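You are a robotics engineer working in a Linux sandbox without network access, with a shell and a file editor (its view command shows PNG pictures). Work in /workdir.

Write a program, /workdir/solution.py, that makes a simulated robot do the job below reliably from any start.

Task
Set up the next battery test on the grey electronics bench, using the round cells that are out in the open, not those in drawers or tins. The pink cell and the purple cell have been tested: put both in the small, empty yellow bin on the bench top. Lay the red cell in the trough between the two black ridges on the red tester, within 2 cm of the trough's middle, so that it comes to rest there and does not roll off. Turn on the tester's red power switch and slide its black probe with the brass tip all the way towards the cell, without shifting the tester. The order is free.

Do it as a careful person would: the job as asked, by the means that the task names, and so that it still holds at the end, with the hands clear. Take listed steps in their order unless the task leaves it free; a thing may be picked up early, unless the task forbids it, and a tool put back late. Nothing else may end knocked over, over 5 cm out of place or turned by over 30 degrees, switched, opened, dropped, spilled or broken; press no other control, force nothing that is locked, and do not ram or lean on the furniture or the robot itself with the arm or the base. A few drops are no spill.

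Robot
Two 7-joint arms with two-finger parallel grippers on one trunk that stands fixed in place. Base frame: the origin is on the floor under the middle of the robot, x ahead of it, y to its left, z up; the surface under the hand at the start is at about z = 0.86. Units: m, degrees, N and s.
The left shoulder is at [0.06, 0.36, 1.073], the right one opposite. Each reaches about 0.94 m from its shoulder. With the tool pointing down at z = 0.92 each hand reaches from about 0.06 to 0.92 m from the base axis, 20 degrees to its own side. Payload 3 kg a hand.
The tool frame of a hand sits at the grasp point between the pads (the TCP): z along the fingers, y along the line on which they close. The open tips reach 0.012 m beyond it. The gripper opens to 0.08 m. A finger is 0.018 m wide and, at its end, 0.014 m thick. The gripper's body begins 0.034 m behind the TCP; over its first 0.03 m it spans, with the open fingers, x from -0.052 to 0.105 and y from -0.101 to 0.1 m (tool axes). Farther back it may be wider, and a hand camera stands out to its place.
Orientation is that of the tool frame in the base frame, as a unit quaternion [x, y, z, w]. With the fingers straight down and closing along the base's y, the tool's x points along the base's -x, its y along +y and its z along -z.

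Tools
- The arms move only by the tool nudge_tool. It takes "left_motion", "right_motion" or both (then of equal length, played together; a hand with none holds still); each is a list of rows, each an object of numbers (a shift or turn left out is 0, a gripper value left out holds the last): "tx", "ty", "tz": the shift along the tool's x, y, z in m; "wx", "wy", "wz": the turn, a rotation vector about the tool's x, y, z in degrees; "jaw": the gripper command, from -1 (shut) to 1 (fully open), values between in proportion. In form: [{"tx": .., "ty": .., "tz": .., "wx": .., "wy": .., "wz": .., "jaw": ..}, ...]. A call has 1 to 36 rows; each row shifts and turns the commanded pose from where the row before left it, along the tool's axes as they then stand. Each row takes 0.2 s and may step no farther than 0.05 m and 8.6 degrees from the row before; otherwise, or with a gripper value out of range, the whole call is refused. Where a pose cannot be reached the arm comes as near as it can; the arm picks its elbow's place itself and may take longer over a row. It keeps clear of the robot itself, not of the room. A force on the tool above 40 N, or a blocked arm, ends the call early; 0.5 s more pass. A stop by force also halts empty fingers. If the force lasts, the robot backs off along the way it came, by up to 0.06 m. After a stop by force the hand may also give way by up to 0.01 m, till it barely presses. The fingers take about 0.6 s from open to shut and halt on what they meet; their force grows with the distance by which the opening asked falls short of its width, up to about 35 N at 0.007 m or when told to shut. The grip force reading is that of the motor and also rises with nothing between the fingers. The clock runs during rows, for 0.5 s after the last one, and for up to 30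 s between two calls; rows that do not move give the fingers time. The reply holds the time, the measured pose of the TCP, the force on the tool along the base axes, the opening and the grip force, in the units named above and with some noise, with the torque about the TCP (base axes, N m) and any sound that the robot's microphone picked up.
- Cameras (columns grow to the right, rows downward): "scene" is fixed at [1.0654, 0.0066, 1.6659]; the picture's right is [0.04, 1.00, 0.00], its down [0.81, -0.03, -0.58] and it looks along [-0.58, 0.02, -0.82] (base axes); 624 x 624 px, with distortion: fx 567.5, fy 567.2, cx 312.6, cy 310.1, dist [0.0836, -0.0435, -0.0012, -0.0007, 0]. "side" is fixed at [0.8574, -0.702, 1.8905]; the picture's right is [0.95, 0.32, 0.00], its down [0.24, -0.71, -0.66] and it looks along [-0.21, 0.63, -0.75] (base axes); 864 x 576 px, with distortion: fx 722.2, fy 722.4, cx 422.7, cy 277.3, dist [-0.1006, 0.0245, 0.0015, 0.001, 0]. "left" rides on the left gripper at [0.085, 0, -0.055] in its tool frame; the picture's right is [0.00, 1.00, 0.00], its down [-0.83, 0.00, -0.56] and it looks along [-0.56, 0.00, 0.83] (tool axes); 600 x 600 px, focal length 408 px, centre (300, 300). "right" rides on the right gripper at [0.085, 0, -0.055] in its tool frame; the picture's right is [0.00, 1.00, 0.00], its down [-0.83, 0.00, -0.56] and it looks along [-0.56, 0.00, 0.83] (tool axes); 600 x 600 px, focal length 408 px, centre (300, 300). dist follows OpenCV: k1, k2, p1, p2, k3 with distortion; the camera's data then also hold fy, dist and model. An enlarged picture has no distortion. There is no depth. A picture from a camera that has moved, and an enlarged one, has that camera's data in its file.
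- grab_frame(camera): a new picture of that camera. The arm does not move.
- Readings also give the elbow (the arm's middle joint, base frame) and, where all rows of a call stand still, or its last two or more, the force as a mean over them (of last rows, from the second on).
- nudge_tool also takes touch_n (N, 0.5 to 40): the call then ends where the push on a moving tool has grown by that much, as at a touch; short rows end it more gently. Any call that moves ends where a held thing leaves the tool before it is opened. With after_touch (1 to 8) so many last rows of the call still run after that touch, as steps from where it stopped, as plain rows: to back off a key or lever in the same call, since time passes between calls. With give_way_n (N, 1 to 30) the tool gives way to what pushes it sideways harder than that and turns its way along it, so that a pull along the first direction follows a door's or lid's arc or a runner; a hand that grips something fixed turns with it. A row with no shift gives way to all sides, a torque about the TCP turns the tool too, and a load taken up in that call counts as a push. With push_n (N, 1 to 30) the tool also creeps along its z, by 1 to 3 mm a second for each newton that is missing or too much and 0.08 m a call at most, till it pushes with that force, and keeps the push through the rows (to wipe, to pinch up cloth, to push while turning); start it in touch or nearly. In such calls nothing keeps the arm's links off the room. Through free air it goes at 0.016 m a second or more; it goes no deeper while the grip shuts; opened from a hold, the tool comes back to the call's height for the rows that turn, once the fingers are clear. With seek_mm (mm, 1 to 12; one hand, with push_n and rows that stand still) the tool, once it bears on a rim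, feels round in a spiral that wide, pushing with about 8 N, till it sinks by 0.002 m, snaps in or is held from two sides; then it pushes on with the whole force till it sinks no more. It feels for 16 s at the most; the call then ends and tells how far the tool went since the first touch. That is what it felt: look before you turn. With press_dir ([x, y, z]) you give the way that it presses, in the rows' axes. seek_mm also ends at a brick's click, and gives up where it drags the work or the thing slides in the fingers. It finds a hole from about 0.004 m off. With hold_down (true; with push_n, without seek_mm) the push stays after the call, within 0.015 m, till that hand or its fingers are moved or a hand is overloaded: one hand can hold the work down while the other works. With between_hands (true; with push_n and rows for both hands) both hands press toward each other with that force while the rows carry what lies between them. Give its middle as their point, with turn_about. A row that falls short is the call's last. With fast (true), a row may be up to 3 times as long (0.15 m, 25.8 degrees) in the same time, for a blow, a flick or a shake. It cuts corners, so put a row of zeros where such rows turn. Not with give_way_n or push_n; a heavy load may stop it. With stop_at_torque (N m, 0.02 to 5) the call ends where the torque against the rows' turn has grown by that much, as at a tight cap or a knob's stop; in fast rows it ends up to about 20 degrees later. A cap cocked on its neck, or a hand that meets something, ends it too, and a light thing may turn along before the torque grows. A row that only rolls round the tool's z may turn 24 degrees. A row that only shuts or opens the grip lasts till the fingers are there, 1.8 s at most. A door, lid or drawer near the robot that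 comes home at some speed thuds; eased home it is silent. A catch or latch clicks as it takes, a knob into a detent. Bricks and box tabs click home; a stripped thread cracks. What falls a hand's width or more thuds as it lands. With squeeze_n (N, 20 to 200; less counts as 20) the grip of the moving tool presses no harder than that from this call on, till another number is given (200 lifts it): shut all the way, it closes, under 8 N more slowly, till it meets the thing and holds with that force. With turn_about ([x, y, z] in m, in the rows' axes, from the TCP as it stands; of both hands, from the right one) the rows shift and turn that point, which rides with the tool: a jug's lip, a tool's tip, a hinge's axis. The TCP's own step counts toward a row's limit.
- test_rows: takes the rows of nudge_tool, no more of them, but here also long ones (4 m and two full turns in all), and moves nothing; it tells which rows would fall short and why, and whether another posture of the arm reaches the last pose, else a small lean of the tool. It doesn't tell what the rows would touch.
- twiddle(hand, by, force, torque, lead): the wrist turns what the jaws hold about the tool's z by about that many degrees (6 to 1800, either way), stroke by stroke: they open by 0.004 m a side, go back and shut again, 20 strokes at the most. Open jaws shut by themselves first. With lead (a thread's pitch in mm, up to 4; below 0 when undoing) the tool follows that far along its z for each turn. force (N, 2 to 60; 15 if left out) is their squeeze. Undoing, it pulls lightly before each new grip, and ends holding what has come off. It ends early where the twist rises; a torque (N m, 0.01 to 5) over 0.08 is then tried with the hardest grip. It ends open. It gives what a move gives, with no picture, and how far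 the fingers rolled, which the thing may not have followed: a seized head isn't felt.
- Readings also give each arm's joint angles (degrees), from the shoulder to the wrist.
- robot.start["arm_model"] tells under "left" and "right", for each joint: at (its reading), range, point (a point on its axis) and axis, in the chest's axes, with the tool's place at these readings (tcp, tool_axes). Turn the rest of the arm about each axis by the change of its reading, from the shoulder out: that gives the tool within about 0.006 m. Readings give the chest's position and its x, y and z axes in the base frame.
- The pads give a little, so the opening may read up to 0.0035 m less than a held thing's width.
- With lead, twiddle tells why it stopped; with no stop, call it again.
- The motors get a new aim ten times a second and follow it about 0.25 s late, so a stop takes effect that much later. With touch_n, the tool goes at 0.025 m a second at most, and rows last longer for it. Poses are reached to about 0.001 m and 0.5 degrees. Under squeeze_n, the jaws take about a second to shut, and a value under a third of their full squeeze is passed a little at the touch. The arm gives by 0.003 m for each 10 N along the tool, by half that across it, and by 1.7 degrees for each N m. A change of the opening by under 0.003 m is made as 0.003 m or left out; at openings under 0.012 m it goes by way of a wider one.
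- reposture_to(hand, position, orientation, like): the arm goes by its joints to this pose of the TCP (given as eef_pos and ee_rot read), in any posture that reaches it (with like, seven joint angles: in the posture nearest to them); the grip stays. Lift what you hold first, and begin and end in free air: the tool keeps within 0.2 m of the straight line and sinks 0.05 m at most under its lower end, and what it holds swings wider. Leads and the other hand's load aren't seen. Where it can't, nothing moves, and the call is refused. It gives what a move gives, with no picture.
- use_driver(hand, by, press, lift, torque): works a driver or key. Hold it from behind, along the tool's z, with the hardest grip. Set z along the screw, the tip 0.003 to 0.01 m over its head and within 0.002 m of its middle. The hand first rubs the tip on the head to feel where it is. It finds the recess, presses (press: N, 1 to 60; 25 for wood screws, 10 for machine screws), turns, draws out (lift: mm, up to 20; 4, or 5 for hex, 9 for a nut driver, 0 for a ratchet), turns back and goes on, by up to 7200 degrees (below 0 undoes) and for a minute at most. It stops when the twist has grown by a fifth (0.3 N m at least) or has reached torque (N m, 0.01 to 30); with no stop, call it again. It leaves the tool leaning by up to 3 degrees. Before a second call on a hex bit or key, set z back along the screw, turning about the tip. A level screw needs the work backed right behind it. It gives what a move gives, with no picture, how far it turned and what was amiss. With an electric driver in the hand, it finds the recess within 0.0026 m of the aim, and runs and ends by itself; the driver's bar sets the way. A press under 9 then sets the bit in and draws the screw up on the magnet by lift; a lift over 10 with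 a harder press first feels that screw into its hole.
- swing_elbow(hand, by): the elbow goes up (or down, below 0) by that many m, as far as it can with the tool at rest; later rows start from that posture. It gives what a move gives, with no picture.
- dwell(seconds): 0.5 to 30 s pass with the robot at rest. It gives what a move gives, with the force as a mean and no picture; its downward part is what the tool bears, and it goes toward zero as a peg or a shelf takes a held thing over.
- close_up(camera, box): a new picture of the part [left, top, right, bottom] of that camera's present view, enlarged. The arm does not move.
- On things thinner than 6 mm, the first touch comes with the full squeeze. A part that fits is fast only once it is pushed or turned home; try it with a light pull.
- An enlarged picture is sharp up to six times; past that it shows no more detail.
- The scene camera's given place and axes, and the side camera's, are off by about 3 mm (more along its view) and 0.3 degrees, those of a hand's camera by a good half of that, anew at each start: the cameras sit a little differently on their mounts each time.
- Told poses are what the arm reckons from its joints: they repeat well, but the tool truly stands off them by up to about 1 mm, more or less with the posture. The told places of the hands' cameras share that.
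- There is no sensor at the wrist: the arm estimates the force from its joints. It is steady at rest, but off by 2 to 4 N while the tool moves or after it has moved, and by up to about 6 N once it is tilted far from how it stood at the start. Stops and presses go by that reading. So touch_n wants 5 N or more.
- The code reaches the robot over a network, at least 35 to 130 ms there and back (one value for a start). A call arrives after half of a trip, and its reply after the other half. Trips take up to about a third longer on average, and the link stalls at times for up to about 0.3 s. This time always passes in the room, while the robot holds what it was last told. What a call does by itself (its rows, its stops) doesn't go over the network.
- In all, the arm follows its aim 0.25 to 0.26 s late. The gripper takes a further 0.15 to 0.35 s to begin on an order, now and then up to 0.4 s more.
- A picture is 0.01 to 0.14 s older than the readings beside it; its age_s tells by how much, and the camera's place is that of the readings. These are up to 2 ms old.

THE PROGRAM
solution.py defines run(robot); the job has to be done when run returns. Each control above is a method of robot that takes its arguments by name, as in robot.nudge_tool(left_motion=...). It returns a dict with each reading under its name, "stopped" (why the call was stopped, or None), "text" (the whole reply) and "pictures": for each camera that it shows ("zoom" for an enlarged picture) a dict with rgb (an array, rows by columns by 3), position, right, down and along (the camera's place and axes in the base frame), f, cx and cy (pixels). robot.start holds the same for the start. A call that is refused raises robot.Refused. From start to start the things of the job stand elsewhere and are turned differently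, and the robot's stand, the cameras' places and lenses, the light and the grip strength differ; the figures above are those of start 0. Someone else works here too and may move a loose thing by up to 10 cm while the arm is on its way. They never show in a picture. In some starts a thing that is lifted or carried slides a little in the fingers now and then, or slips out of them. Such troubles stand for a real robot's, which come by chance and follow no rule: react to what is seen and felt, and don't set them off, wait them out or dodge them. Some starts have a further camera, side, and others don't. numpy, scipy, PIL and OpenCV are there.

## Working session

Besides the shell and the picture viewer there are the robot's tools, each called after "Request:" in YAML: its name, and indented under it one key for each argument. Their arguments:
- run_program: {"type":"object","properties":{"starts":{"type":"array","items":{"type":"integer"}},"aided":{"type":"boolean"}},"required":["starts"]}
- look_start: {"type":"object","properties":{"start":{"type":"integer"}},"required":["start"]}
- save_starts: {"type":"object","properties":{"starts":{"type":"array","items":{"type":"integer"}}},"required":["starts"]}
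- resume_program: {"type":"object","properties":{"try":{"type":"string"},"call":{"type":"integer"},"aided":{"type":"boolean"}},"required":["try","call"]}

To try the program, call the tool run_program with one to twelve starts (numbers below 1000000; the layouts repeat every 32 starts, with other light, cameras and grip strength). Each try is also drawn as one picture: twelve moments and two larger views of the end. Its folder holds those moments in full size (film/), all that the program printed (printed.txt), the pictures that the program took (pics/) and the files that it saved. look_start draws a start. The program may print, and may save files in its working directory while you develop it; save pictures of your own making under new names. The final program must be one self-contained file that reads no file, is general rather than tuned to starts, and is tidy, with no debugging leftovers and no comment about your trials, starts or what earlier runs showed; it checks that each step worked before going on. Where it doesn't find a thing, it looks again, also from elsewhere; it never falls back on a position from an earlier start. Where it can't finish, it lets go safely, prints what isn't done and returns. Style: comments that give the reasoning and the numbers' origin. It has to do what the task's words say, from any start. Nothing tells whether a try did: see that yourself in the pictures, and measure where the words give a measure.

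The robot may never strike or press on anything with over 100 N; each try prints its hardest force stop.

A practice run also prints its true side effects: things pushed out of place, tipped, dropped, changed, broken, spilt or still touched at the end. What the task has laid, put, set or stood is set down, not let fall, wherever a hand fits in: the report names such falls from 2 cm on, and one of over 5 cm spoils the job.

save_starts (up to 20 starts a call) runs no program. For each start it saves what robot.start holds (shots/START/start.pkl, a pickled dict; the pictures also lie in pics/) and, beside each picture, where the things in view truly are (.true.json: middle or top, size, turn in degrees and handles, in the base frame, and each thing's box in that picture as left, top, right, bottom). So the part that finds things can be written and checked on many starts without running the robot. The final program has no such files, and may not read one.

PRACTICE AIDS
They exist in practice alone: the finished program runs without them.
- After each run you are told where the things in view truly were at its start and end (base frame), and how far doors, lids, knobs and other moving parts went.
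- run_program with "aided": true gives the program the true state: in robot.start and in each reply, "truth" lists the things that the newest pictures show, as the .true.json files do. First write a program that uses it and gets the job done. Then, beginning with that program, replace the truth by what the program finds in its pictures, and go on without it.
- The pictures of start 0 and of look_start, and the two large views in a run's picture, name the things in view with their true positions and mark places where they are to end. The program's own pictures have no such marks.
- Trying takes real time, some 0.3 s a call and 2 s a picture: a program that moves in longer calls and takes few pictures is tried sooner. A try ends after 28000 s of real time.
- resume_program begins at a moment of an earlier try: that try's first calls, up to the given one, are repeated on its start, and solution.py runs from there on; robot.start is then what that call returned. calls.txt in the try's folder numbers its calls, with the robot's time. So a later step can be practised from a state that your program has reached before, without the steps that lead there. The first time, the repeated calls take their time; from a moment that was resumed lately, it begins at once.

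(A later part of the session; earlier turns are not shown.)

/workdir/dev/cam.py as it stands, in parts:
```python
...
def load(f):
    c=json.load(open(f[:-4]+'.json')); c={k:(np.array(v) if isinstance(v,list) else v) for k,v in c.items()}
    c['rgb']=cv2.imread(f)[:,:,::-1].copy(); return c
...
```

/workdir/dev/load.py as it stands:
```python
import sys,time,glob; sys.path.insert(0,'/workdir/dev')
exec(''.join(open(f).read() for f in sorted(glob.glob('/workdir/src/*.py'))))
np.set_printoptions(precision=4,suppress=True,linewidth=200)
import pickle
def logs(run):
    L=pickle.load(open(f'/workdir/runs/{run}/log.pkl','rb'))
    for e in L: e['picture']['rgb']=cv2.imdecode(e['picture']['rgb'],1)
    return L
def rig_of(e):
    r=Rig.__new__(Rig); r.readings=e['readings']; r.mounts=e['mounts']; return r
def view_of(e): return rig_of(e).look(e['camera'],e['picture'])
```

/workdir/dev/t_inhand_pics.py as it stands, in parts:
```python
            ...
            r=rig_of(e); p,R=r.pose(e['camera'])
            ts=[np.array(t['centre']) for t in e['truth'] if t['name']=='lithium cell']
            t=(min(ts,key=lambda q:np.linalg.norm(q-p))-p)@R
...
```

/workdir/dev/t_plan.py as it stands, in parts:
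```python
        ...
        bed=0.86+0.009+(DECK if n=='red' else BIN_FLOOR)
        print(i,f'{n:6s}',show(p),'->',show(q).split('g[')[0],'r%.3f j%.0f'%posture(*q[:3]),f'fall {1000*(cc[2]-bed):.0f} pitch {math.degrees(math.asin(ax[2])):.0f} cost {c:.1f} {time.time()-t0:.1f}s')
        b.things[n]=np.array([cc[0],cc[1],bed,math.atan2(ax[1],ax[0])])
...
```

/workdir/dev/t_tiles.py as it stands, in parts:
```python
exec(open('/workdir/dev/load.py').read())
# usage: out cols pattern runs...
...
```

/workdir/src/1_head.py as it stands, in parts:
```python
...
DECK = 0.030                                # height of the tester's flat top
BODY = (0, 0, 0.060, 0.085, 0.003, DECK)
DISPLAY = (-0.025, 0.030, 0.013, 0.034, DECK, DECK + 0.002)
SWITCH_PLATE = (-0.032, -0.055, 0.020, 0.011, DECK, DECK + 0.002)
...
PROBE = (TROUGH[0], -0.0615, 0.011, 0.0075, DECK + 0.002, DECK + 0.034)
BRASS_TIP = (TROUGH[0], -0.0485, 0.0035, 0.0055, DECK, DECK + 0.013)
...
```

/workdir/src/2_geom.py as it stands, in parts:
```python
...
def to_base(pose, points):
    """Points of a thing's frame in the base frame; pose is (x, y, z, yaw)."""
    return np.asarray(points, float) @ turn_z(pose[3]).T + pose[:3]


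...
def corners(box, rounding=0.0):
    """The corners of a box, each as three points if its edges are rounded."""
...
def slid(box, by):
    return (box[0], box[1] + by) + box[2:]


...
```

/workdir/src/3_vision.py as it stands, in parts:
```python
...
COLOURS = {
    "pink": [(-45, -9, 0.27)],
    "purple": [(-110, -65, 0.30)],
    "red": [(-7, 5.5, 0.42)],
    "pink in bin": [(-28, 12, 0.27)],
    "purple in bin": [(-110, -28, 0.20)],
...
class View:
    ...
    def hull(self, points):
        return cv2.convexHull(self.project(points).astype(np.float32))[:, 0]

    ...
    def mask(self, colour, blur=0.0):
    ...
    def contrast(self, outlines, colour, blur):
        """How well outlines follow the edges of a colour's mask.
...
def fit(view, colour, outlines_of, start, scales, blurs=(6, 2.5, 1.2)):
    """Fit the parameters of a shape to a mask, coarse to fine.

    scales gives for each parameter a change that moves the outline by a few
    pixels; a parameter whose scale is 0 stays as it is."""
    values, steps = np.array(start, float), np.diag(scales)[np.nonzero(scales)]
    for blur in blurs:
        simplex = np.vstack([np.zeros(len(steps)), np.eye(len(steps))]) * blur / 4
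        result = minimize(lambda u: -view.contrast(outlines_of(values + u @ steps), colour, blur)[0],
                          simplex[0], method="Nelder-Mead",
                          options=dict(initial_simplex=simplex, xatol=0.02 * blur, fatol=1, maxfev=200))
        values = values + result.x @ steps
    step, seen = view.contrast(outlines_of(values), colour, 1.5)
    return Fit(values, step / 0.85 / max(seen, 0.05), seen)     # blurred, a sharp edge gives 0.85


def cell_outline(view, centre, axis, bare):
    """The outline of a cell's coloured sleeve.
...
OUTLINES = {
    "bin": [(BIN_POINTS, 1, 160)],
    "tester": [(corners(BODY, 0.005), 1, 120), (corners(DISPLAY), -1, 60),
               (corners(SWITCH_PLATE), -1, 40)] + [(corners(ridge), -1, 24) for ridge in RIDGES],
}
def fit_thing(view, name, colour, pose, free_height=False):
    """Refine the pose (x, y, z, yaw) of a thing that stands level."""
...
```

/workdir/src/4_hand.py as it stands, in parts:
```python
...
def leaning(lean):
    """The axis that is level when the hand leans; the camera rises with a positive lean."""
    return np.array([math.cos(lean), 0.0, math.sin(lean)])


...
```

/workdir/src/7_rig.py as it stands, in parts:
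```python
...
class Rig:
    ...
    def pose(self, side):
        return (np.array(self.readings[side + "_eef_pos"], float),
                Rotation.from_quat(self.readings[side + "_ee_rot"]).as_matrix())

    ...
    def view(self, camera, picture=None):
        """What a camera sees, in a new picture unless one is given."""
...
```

View /tmp/a.png

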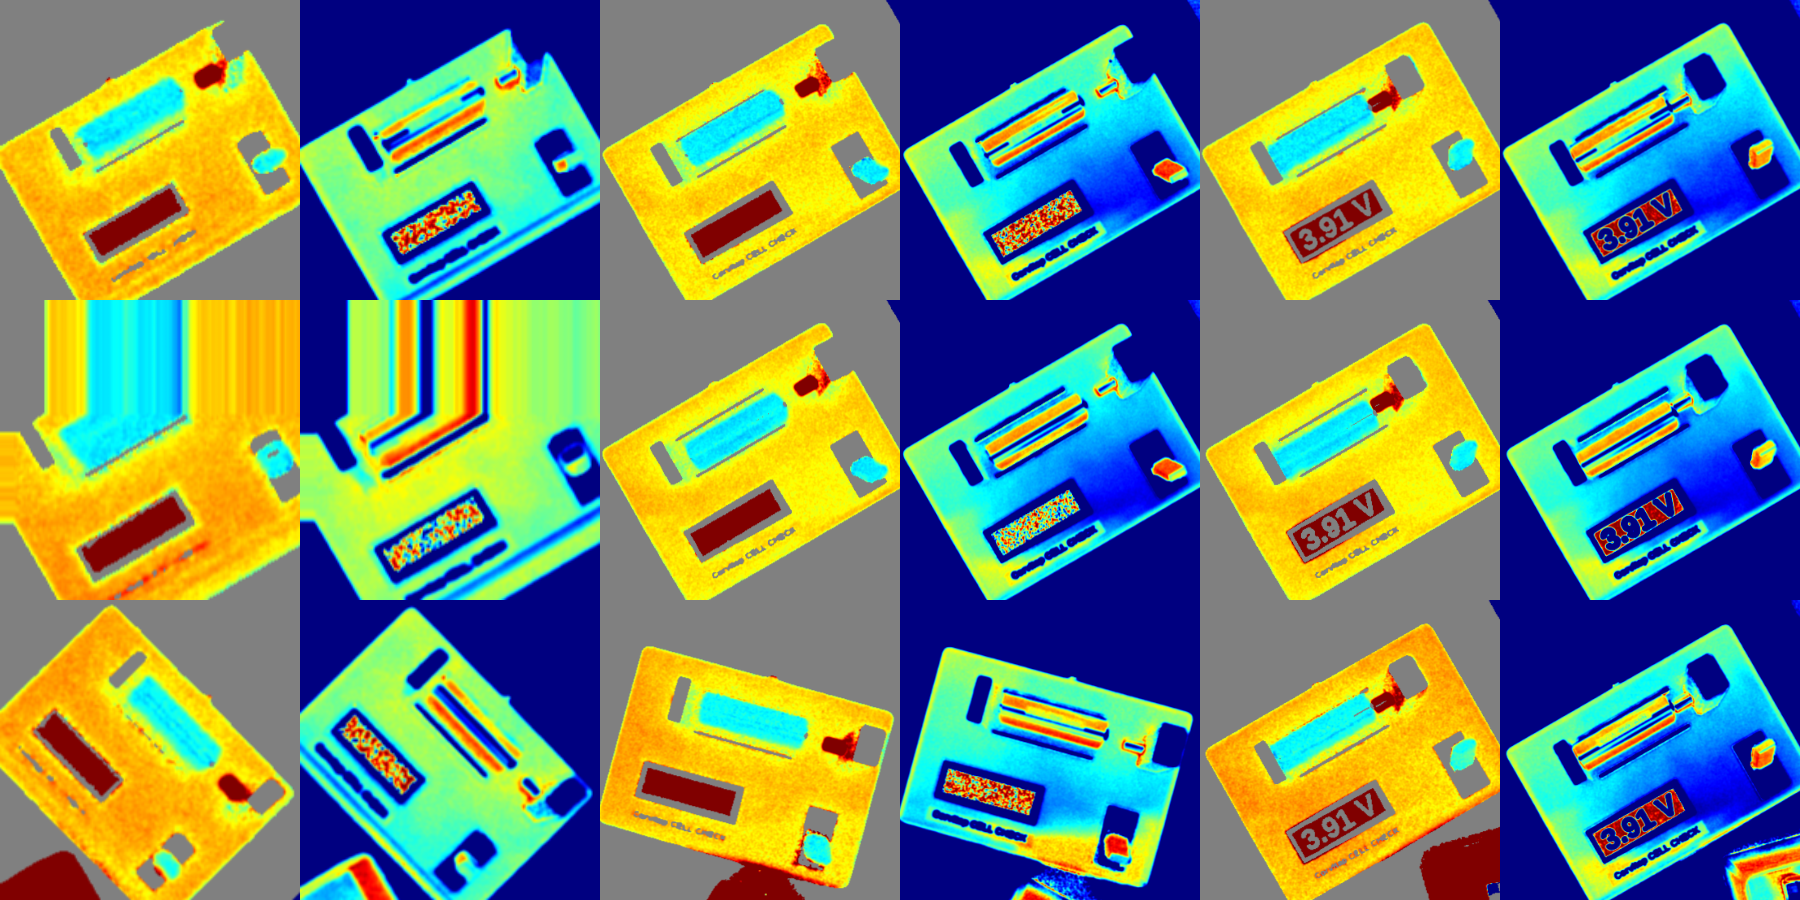

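```bash
cd /workdir && cat > dev/t_held.py <<'EOF'
exec(open('/workdir/dev/load.py').read())
def edge_score(view, img, poly, blur, tau, count=80):
    edges = np.roll(poly, -1, 0) - poly
    lengths = np.maximum(np.hypot(*edges.T), 1e-6); ends = np.cumsum(lengths)
    along = (np.arange(count) + 0.5) * ends[-1] / count
    i = np.searchsorted(ends, along); t = edges[i] / lengths[i, None]
    p = poly[i] + t * (along - ends[i] + lengths[i])[:, None]; n = t[:, ::-1] * (-1, 1) * 1.2*blur
    s = cv2.remap(img, np.array([p + n, p - n], np.float32), None, cv2.INTER_LINEAR)
    return np.mean(np.tanh(np.linalg.norm(s[0] - s[1], axis=1) / tau))
rng=np.random.default_rng(0)
tau=float(sys.argv[1]); tiles=[]; errs=[]
for run in sys.argv[2:]:
    for e in logs(run):
        if not e['held']: continue
        r=rig_of(e); h=e['camera']; p,R=r.pose(h); v=r.view(h,e['picture'])
        ts=[np.array(t['centre']) for t in e['truth'] if t['name']=='lithium cell']
        t=(min(ts,key=lambda q:np.linalg.norm(q-p))-p)@R
        lab=cv2.cvtColor(e['picture']['rgb'].astype(np.float32)/255,cv2.COLOR_RGB2Lab)*np.float32([0.5,1,1])
        imgs={b:cv2.GaussianBlur(lab,(0,0),b) for b in (4,2,1)}
        def poly(u): return cell_outline(v,p+R@np.array([u[0],0,u[1]]),R@leaning(u[2]),False)[0][0]
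        t0=time.time()
        grid=[np.array(u) for u in itertools.product(np.arange(-0.028,0.0281,0.002),np.arange(0.0,0.0121,0.002),np.radians(np.arange(-30,31,5)))]
        sc=[edge_score(v,imgs[4],poly(u),4,tau) for u in grid]
        res=[]
        for k in np.argsort(sc)[::-1][:8]:
            u=grid[k]; S=np.array([0.001,0.001,0.03])
            for b in (2,1):
                sx=np.vstack([np.zeros(3),np.eye(3)])*b/2
                o=minimize(lambda w:-edge_score(v,imgs[b],poly(u+w*S),b,tau),sx[0],method='Nelder-Mead',options=dict(initial_simplex=sx,xatol=0.05,fatol=1,maxfev=200)); u=u+o.x*S
            res.append((-o.fun,u))
        q,u=max(res,key=lambda x:x[0]); err=(u[:2]-t[[0,2]])*1000; errs.append(err)
        print(run,e['n'],e['held'][0],'err',err.round(1),'lean',round(math.degrees(u[2]),1),'was',round(math.degrees(math.asin(e['held'][1][1][2]))),'q',round(q,2),'others',np.round(sorted([x[0] for x in res])[:3],2),f'{time.time()-t0:.1f}s')
        im=e['picture']['rgb'].copy(); cv2.polylines(im,[(poly(u)*16).astype(np.int32)],True,(0,255,0),1,cv2.LINE_AA,4); tiles.append(im[280:600,200:400])
print(np.mean(errs,0),np.std(errs,0))
while len(tiles)%9: tiles.append(np.zeros_like(tiles[0]))
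cv2.imwrite('/tmp/a.png',np.vstack([np.hstack(tiles[i:i+9]) for i in range(0,len(tiles),9)])[:,:,::-1])
EOF
python3 dev/t_held.py 15 007_start0 007_start1 007_start12 007_start17
```

```text
007_start0 10 pink err [ 0.9 -0.7] lean -8.4 was -8 q 0.73 others [0.73 0.73 0.73] 0.4s
007_start0 12 pink err [-0.8 -0.9] lean -8.4 was -9 q 0.67 others [0.66 0.66 0.66] 0.4s
007_start0 25 purple err [-0.9 -0.6] lean -0.4 was 0 q 0.72 others [0.53 0.72 0.72] 0.4s
007_start0 27 purple err [-1.5 -0.6] lean -0.9 was -23 q 0.73 others [0.63 0.63 0.63] 0.4s
007_start0 41 red err [-1.  -0.3] lean -8.5 was -8 q 0.78 others [0.78 0.78 0.78] 0.4s
007_start0 43 red err [-0.5 -0.5] lean -8.6 was -8 q 0.67 others [0.57 0.57 0.67] 0.4s
007_start0 46 red err [ 0.  -1.6] lean -9.2 was -8 q 0.61 others [0.5  0.61 0.61] 0.4s
007_start1 16 pink err [-1.3  0.7] lean -0.1 was 0 q 0.68 others [0.51 0.68 0.68] 0.4s
007_start1 18 pink err [-1.  -0.8] lean -0.6 was 0 q 0.66 others [0.66 0.66 0.66] 0.4s
007_start1 31 purple err [ 0.7 -0.1] lean 0.5 was 0 q 0.59 others [0.4  0.53 0.59] 0.4s
007_start1 33 purple err [ 1.1 -0.5] lean -0.0 was 0 q 0.7 others [0.7 0.7 0.7] 0.4s
007_start1 47 red err [-1.   0.5] lean -0.6 was 0 q 0.78 others [0.65 0.65 0.65] 0.4s
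007_start1 49 red err [-0.8  0.6] lean -0.3 was 0 q 0.73 others [0.73 0.73 0.73] 0.4s
007_start1 52 red err [1.7 4.8] lean -17.6 was 0 q 0.49 others [0.44 0.47 0.48] 0.4s
007_start12 10 pink err [ 1.4 -0.3] lean -4.1 was 0 q 0.77 others [0.59 0.74 0.74] 0.4s
007_start12 12 pink err [ 1.2 -0.6] lean -4.2 was 0 q 0.76 others [0.6 0.6 0.6] 0.4s
007_start12 25 purple err [ 0.7 -0.2] lean -0.3 was 0 q 0.57 others [0.57 0.57 0.57] 0.4s
007_start12 27 purple err [ 3.6 -1.4] lean -2.1 was -15 q 0.65 others [0.65 0.65 0.65] 0.4s
007_start12 29 purple err [ 4.4 -2.2] lean -2.2 was -25 q 0.66 others [0.66 0.66 0.66] 0.4s
007_start17 10 pink err [ 2.4 -1.6] lean -9.6 was -8 q 0.66 others [0.66 0.66 0.66] 0.4s
007_start17 12 pink err [ 0.5 -0.6] lean -9.2 was -9 q 0.63 others [0.63 0.63 0.63] 0.4s
007_start17 14 pink err [ 1.1 -1.3] lean -9.8 was -13 q 0.66 others [0.66 0.66 0.66] 0.4s
007_start17 27 purple err [ 0.8 -0.6] lean -8.9 was -8 q 0.54 others [0.54 0.54 0.54] 0.4s
007_start17 29 purple err [-1.7  0.9] lean -13.4 was -9 q 0.81 others [0.77 0.81 0.81] 0.4s
007_start17 43 red err [ 1.5 -0.2] lean -15.4 was -15 q 0.77 others [0.71 0.71 0.77] 0.4s
007_start17 45 red err [ 2.4 -0.4] lean -15.5 was -15 q 0.73 others [0.64 0.73 0.73] 0.4s
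007_start17 48 red err [-5.7  1.6] lean -17.6 was -15 q 0.47 others [0.42 0.42 0.42] 0.4s
[ 0.3077 -0.2611] [1.9204 1.2822]
```

View /tmp/a.png

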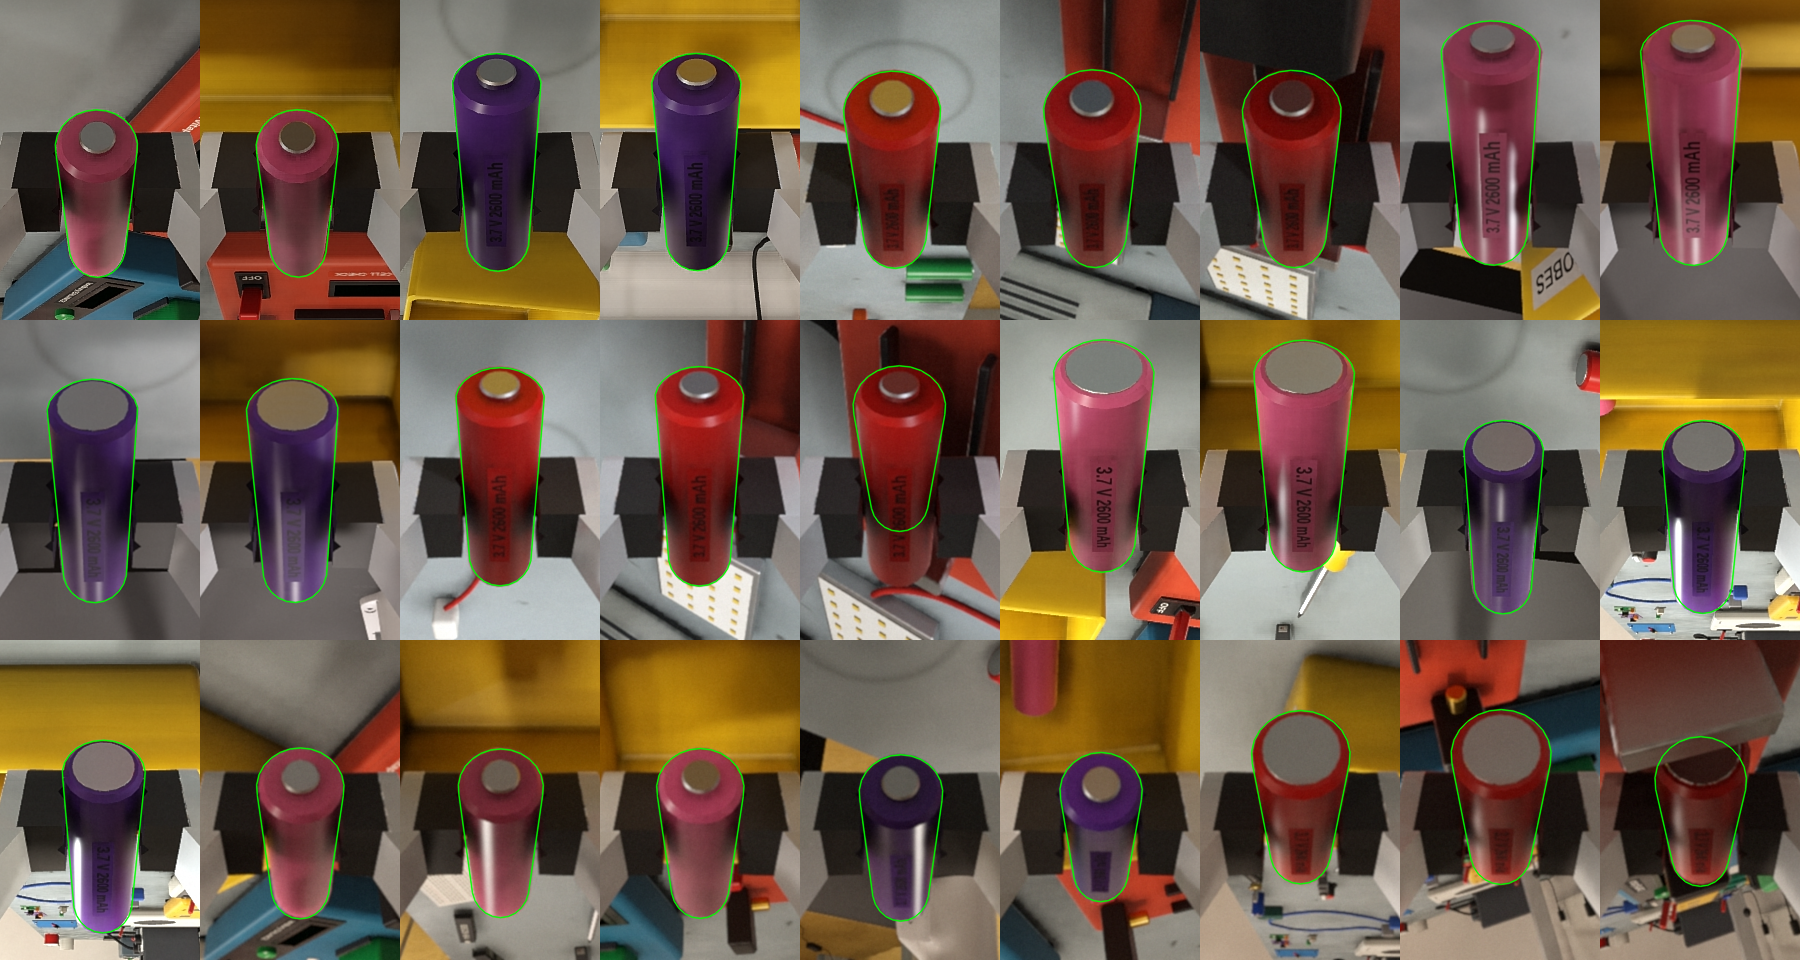

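```bash
cd /workdir && cat > /tmp/h.py <<'EOF'
exec(open('/workdir/dev/load.py').read())
tiles=[]
for run in ['007_start0','007_start1','007_start17']:
    for e in logs(run):
        if not (e['why'].startswith('look/work_controls') or (e['held'] and e['held'][0]=='red' and 'place' in e['why'])): continue
        v=view_of(e); T=e['things']['tester']
        f=fit_thing(v,'tester','tester',T)
        im=e['picture']['rgb'].copy(); m=v.mask('tester')>0; im[m]=im[m]*0.5+np.array([0,0,127]); im[v.clear==0]//=3
        for pts,s,c in OUTLINES['tester']:
            cv2.polylines(im,[(np.clip(v.hull(to_base(f.values,pts)),-2000,2000)*16).astype(np.int32)],True,(0,255,0),1,cv2.LINE_AA,4)
        parts=[v.contrast([(v.hull(to_base(f.values,p)),s,c)],'tester',1.5) for p,s,c in OUTLINES['tester']]
        cv2.putText(im,f"{run} #{e['n']} q{f.quality:.2f} "+' '.join(f'{a/0.85/max(b,.01):.2f}' for a,b in parts),(2,14),0,0.5,(255,255,0),1)
        tiles.append(im)
tiles=[tiles[i] for i in (0,2,4,6,8,11)]
M=np.vstack([np.hstack(tiles[i:i+3]) for i in range(0,6,3)]); cv2.imwrite('/tmp/a.png',M[:,:,::-1])
EOF
python3 /tmp/h.py
```

```text
(no output)
```

View /tmp/a.png

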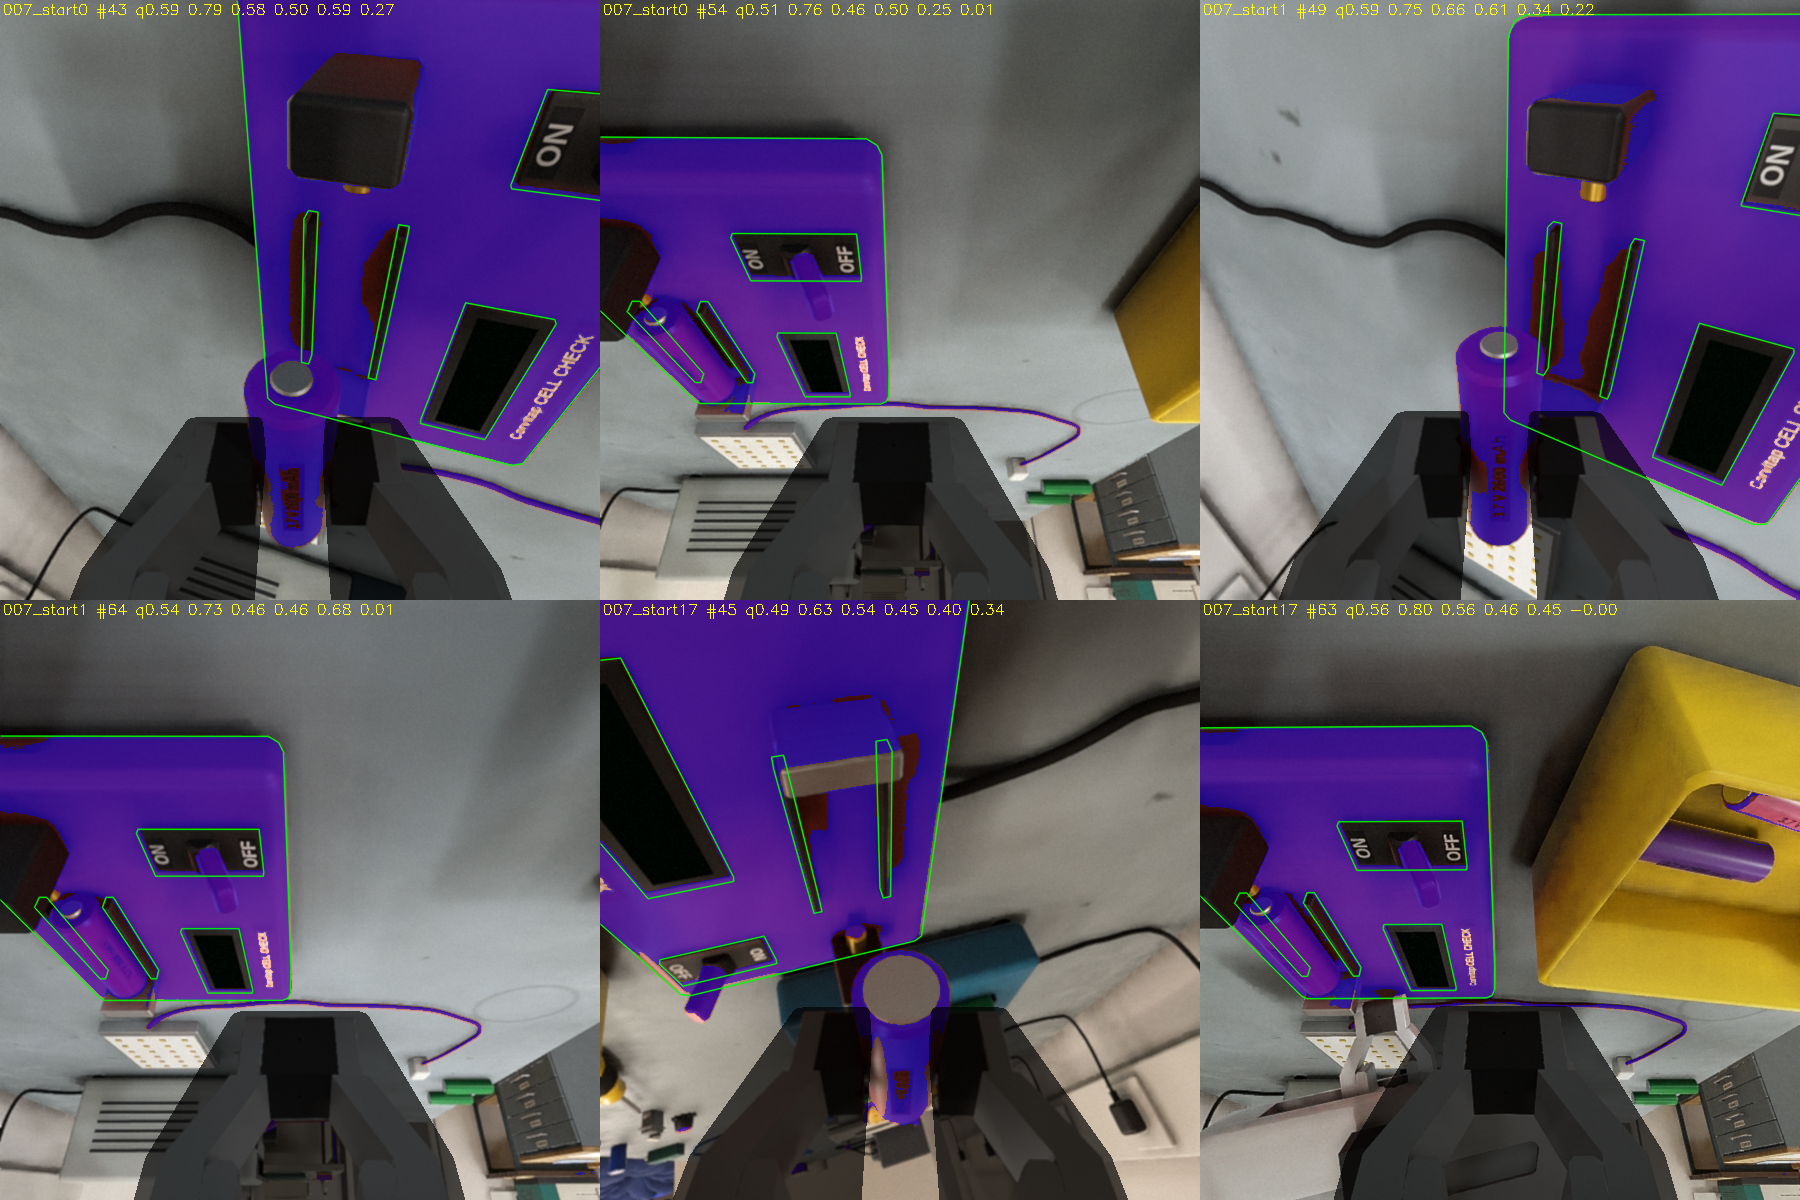

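```bash
cd /workdir && cat > /tmp/h.py <<'EOF'
exec(open('/workdir/dev/load.py').read())
COLOURS['red']=[(-7,4.0,0.42)]
COLOURS['brass']=[(25,60,0.3)]
V=[]
for run in ['007_start0','007_start1','007_start17']:
    for e in logs(run):
        if not (e['why'].startswith(('look/work_controls','look/look_down/run')) ): continue
        v=view_of(e); T=e['things']['tester']
        T=fit_thing(v,'tester','tester',T).values
        V.append([v,T,run,e['n'],e['why']])
def mk(p,box): return (p[0],p[1],p[2],p[3],box[4],p[4])
parts={'body':[BODY,1,0.005,120],'disp':[DISPLAY,-1,0,60],'plate':[SWITCH_PLATE,-1,0,40]}
for it in range(3):
    for k,(box,s,rd,c) in parts.items():
        p0=np.array([box[0],box[1],box[2],box[3],box[5]]); free=np.array([0,0,1,1,1.]) if k=='body' else np.ones(5)
        for b in (2,1.2):
            f=lambda u:-np.mean([v.contrast([(v.hull(to_base(T,corners(mk(p0+u*free*0.001,box),rd))),s,c)],'tester',b)[0] for v,T,*_ in V])
            o=minimize(f,np.zeros(5),method='Nelder-Mead',options=dict(initial_simplex=np.vstack([np.zeros(5),np.eye(5)*0.5]),xatol=0.02,fatol=1)); p0=p0+o.x*free*0.001
        parts[k][0]=mk(p0,box); print(k,(p0*1000).round(1),-o.fun)
    OUTLINES['tester']=[(corners(b,rd),s,c) for b,s,rd,c in parts.values()]
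    for x in V:
        f=fit_thing(x[0],'tester','tester',x[1]); x[1]=f.values
        if it==2: print(x[2:],f.values,round(f.quality,2))
pickle.dump([(x[1],x[2],x[3]) for x in V],open('/tmp/T.pkl','wb'))
# lever: pivot x,y,z, length, half thick, half wide ; angles known (-25 off, +25 on)
def lever(p,a):
    pts=np.array([(x,y,z) for x in(-p[4],p[4]) for y in(-p[5],p[5]) for z in (0.004,p[3])])
    return Rotation.from_euler('y',a).apply(pts)+p[:3]
ang=lambda x:(-25 if x[3]<70 else {'007_start0':24.1,'007_start1':19.9,'007_start17':25}[x[2]])
p0=np.array([-0.032,-0.055,DECK+0.002,0.023,0.003,0.005])
for b in (3,2,1.2):
    f=lambda u:-np.mean([x[0].contrast([(x[0].hull(to_base(x[1],lever(p0+u*0.001,math.radians(ang(x))))),1,40)],'red',b)[0] for x in V])
    o=minimize(f,np.zeros(6),method='Nelder-Mead',options=dict(initial_simplex=np.vstack([np.zeros(6),np.eye(6)]),xatol=0.02,fatol=1)); p0=p0+o.x*0.001
print('lever',(p0*1000).round(1),-o.fun)
for x in V:
    A=np.arange(-35,36,1.); sc=[x[0].contrast([(x[0].hull(to_base(x[1],lever(p0,math.radians(a)))),1,40)],'red',1.5)[0] for a in A]
    print(x[2:],'lever',A[np.argmax(sc)],round(max(sc),2),'true',ang(x))
W=[x for x in V if 'look_down' in x[4]]
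sl=lambda x:0 if x[3]<70 else 0.0191
for colour,box in (('dark',PROBE),('brass',BRASS_TIP)):
  p0=np.array([box[0],box[1],box[2],box[3],box[5]])
  for b in (3,2,1.2):
    f=lambda u:-np.mean([x[0].contrast([(x[0].hull(to_base(x[1],corners(slid(mk(p0+u*0.001,box),sl(x)),0.001))),1,40)],colour,b)[0] for x in W])
    o=minimize(f,np.zeros(5),method='Nelder-Mead',options=dict(initial_simplex=np.vstack([np.zeros(5),np.eye(5)]),xatol=0.02,fatol=1)); p0=p0+o.x*0.001
  print(colour,(p0*1000).round(1),-o.fun)
  for x in W:
    A=np.arange(-0.005,0.026,0.00025); sc=[x[0].contrast([(x[0].hull(to_base(x[1],corners(slid(mk(p0,box),a),0.001))),1,40)],colour,1.2)[0] for a in A]
    print(x[2:4],round(A[np.argmax(sc)]*1000,2),round(max(sc),2),'true',sl(x))
EOF
python3 /tmp/h.py
```

```text
body [ 0.   0.  60.1 85.  29.5] 0.6370500326156616
disp [-25.2  30.   12.3  33.4  30. ] 0.7811796069145203
plate [-32.2 -55.4  19.6  10.4  29.4] 0.7001645565032959
body [ 0.   0.  60.1 85.1 29.5] 0.6434282660484314
disp [-25.2  30.   12.3  33.4  30. ] 0.7933828830718994
plate [-32.2 -55.5  19.6  10.3  29.3] 0.7074546813964844
body [ 0.   0.  60.1 85.2 29.4] 0.6446321606636047
disp [-25.2  30.   12.3  33.4  30. ] 0.7941951155662537
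plate [-32.2 -55.5  19.6  10.3  29.2] 0.7089145183563232
['007_start0', 52, 'look/look_down/run'] [ 0.8101 -0.0304  0.86   -0.0014] 0.92
['007_start0', 54, 'look/work_controls/run'] [ 0.8105 -0.0286  0.86   -0.0007] 0.86
['007_start0', 58, 'look/work_controls/run'] [ 0.8107 -0.0288  0.86   -0.0019] 0.86
['007_start0', 73, 'look/look_down/run'] [ 0.8095 -0.0305  0.86   -0.0024] 0.95
['007_start1', 62, 'look/look_down/run'] [ 0.8594 -0.0797  0.86    0.0007] 0.94
['007_start1', 64, 'look/work_controls/run'] [ 0.8606 -0.0785  0.86    0.0028] 0.86
['007_start1', 69, 'look/work_controls/run'] [ 0.8604 -0.0786  0.86    0.0015] 0.86
['007_start1', 84, 'look/look_down/run'] [ 0.8594 -0.0802  0.86   -0.0005] 0.96
['007_start17', 54, 'look/look_down/run'] [ 0.8107 -0.0296  0.86   -0.0035] 0.93
['007_start17', 58, 'look/work_controls/run'] [ 0.8107 -0.0278  0.86   -0.0017] 0.86
['007_start17', 63, 'look/work_controls/run'] [ 0.8109 -0.0284  0.86   -0.0017] 0.87
['007_start17', 79, 'look/look_down/run'] [ 0.8094 -0.0301  0.86   -0.0008] 0.96
lever [-32.1 -55.1  30.1  22.8   3.1   5.9] 0.6114322543144226
['007_start0', 52, 'look/look_down/run'] lever -25.0 0.69 true -25
['007_start0', 54, 'look/work_controls/run'] lever -24.0 0.71 true -25
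['007_start0', 58, 'look/work_controls/run'] lever -24.0 0.7 true -25
['007_start0', 73, 'look/look_down/run'] lever 24.0 0.67 true 24.1
['007_start1', 62, 'look/look_down/run'] lever -24.0 0.67 true -25
['007_start1', 64, 'look/work_controls/run'] lever -26.0 0.7 true -25
['007_start1', 69, 'look/work_controls/run'] lever -25.0 0.73 true -25
['007_start1', 84, 'look/look_down/run'] lever 20.0 0.68 true 19.9
['007_start17', 54, 'look/look_down/run'] lever -21.0 0.72 true -25
['007_start17', 58, 'look/work_controls/run'] lever -25.0 0.68 true -25
['007_start17', 63, 'look/work_controls/run'] lever -25.0 0.66 true -25
['007_start17', 79, 'look/look_down/run'] lever 24.0 0.6 true 25
dark [ 24.6 -61.5  10.    7.2  66.3] 0.3399902284145355
['007_start0', 52] -0.25 0.34 true 0
['007_start0', 73] 19.0 0.34 true 0.0191
['007_start1', 62] 0.25 0.34 true 0
['007_start1', 84] 19.25 0.34 true 0.0191
['007_start17', 54] 0.25 0.35 true 0
['007_start17', 79] 19.0 0.34 true 0.0191
brass [ 26.8 -50.4   3.1   5.9  36.9] 0.7609595656394958
['007_start0', 52] -0.75 0.77 true 0
['007_start0', 73] 19.5 0.79 true 0.0191
['007_start1', 62] -0.75 0.78 true 0
['007_start1', 84] 19.5 0.8 true 0.0191
['007_start17', 54] 0.0 0.8 true 0
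['007_start17', 79] 19.25 0.81 true 0.0191
```

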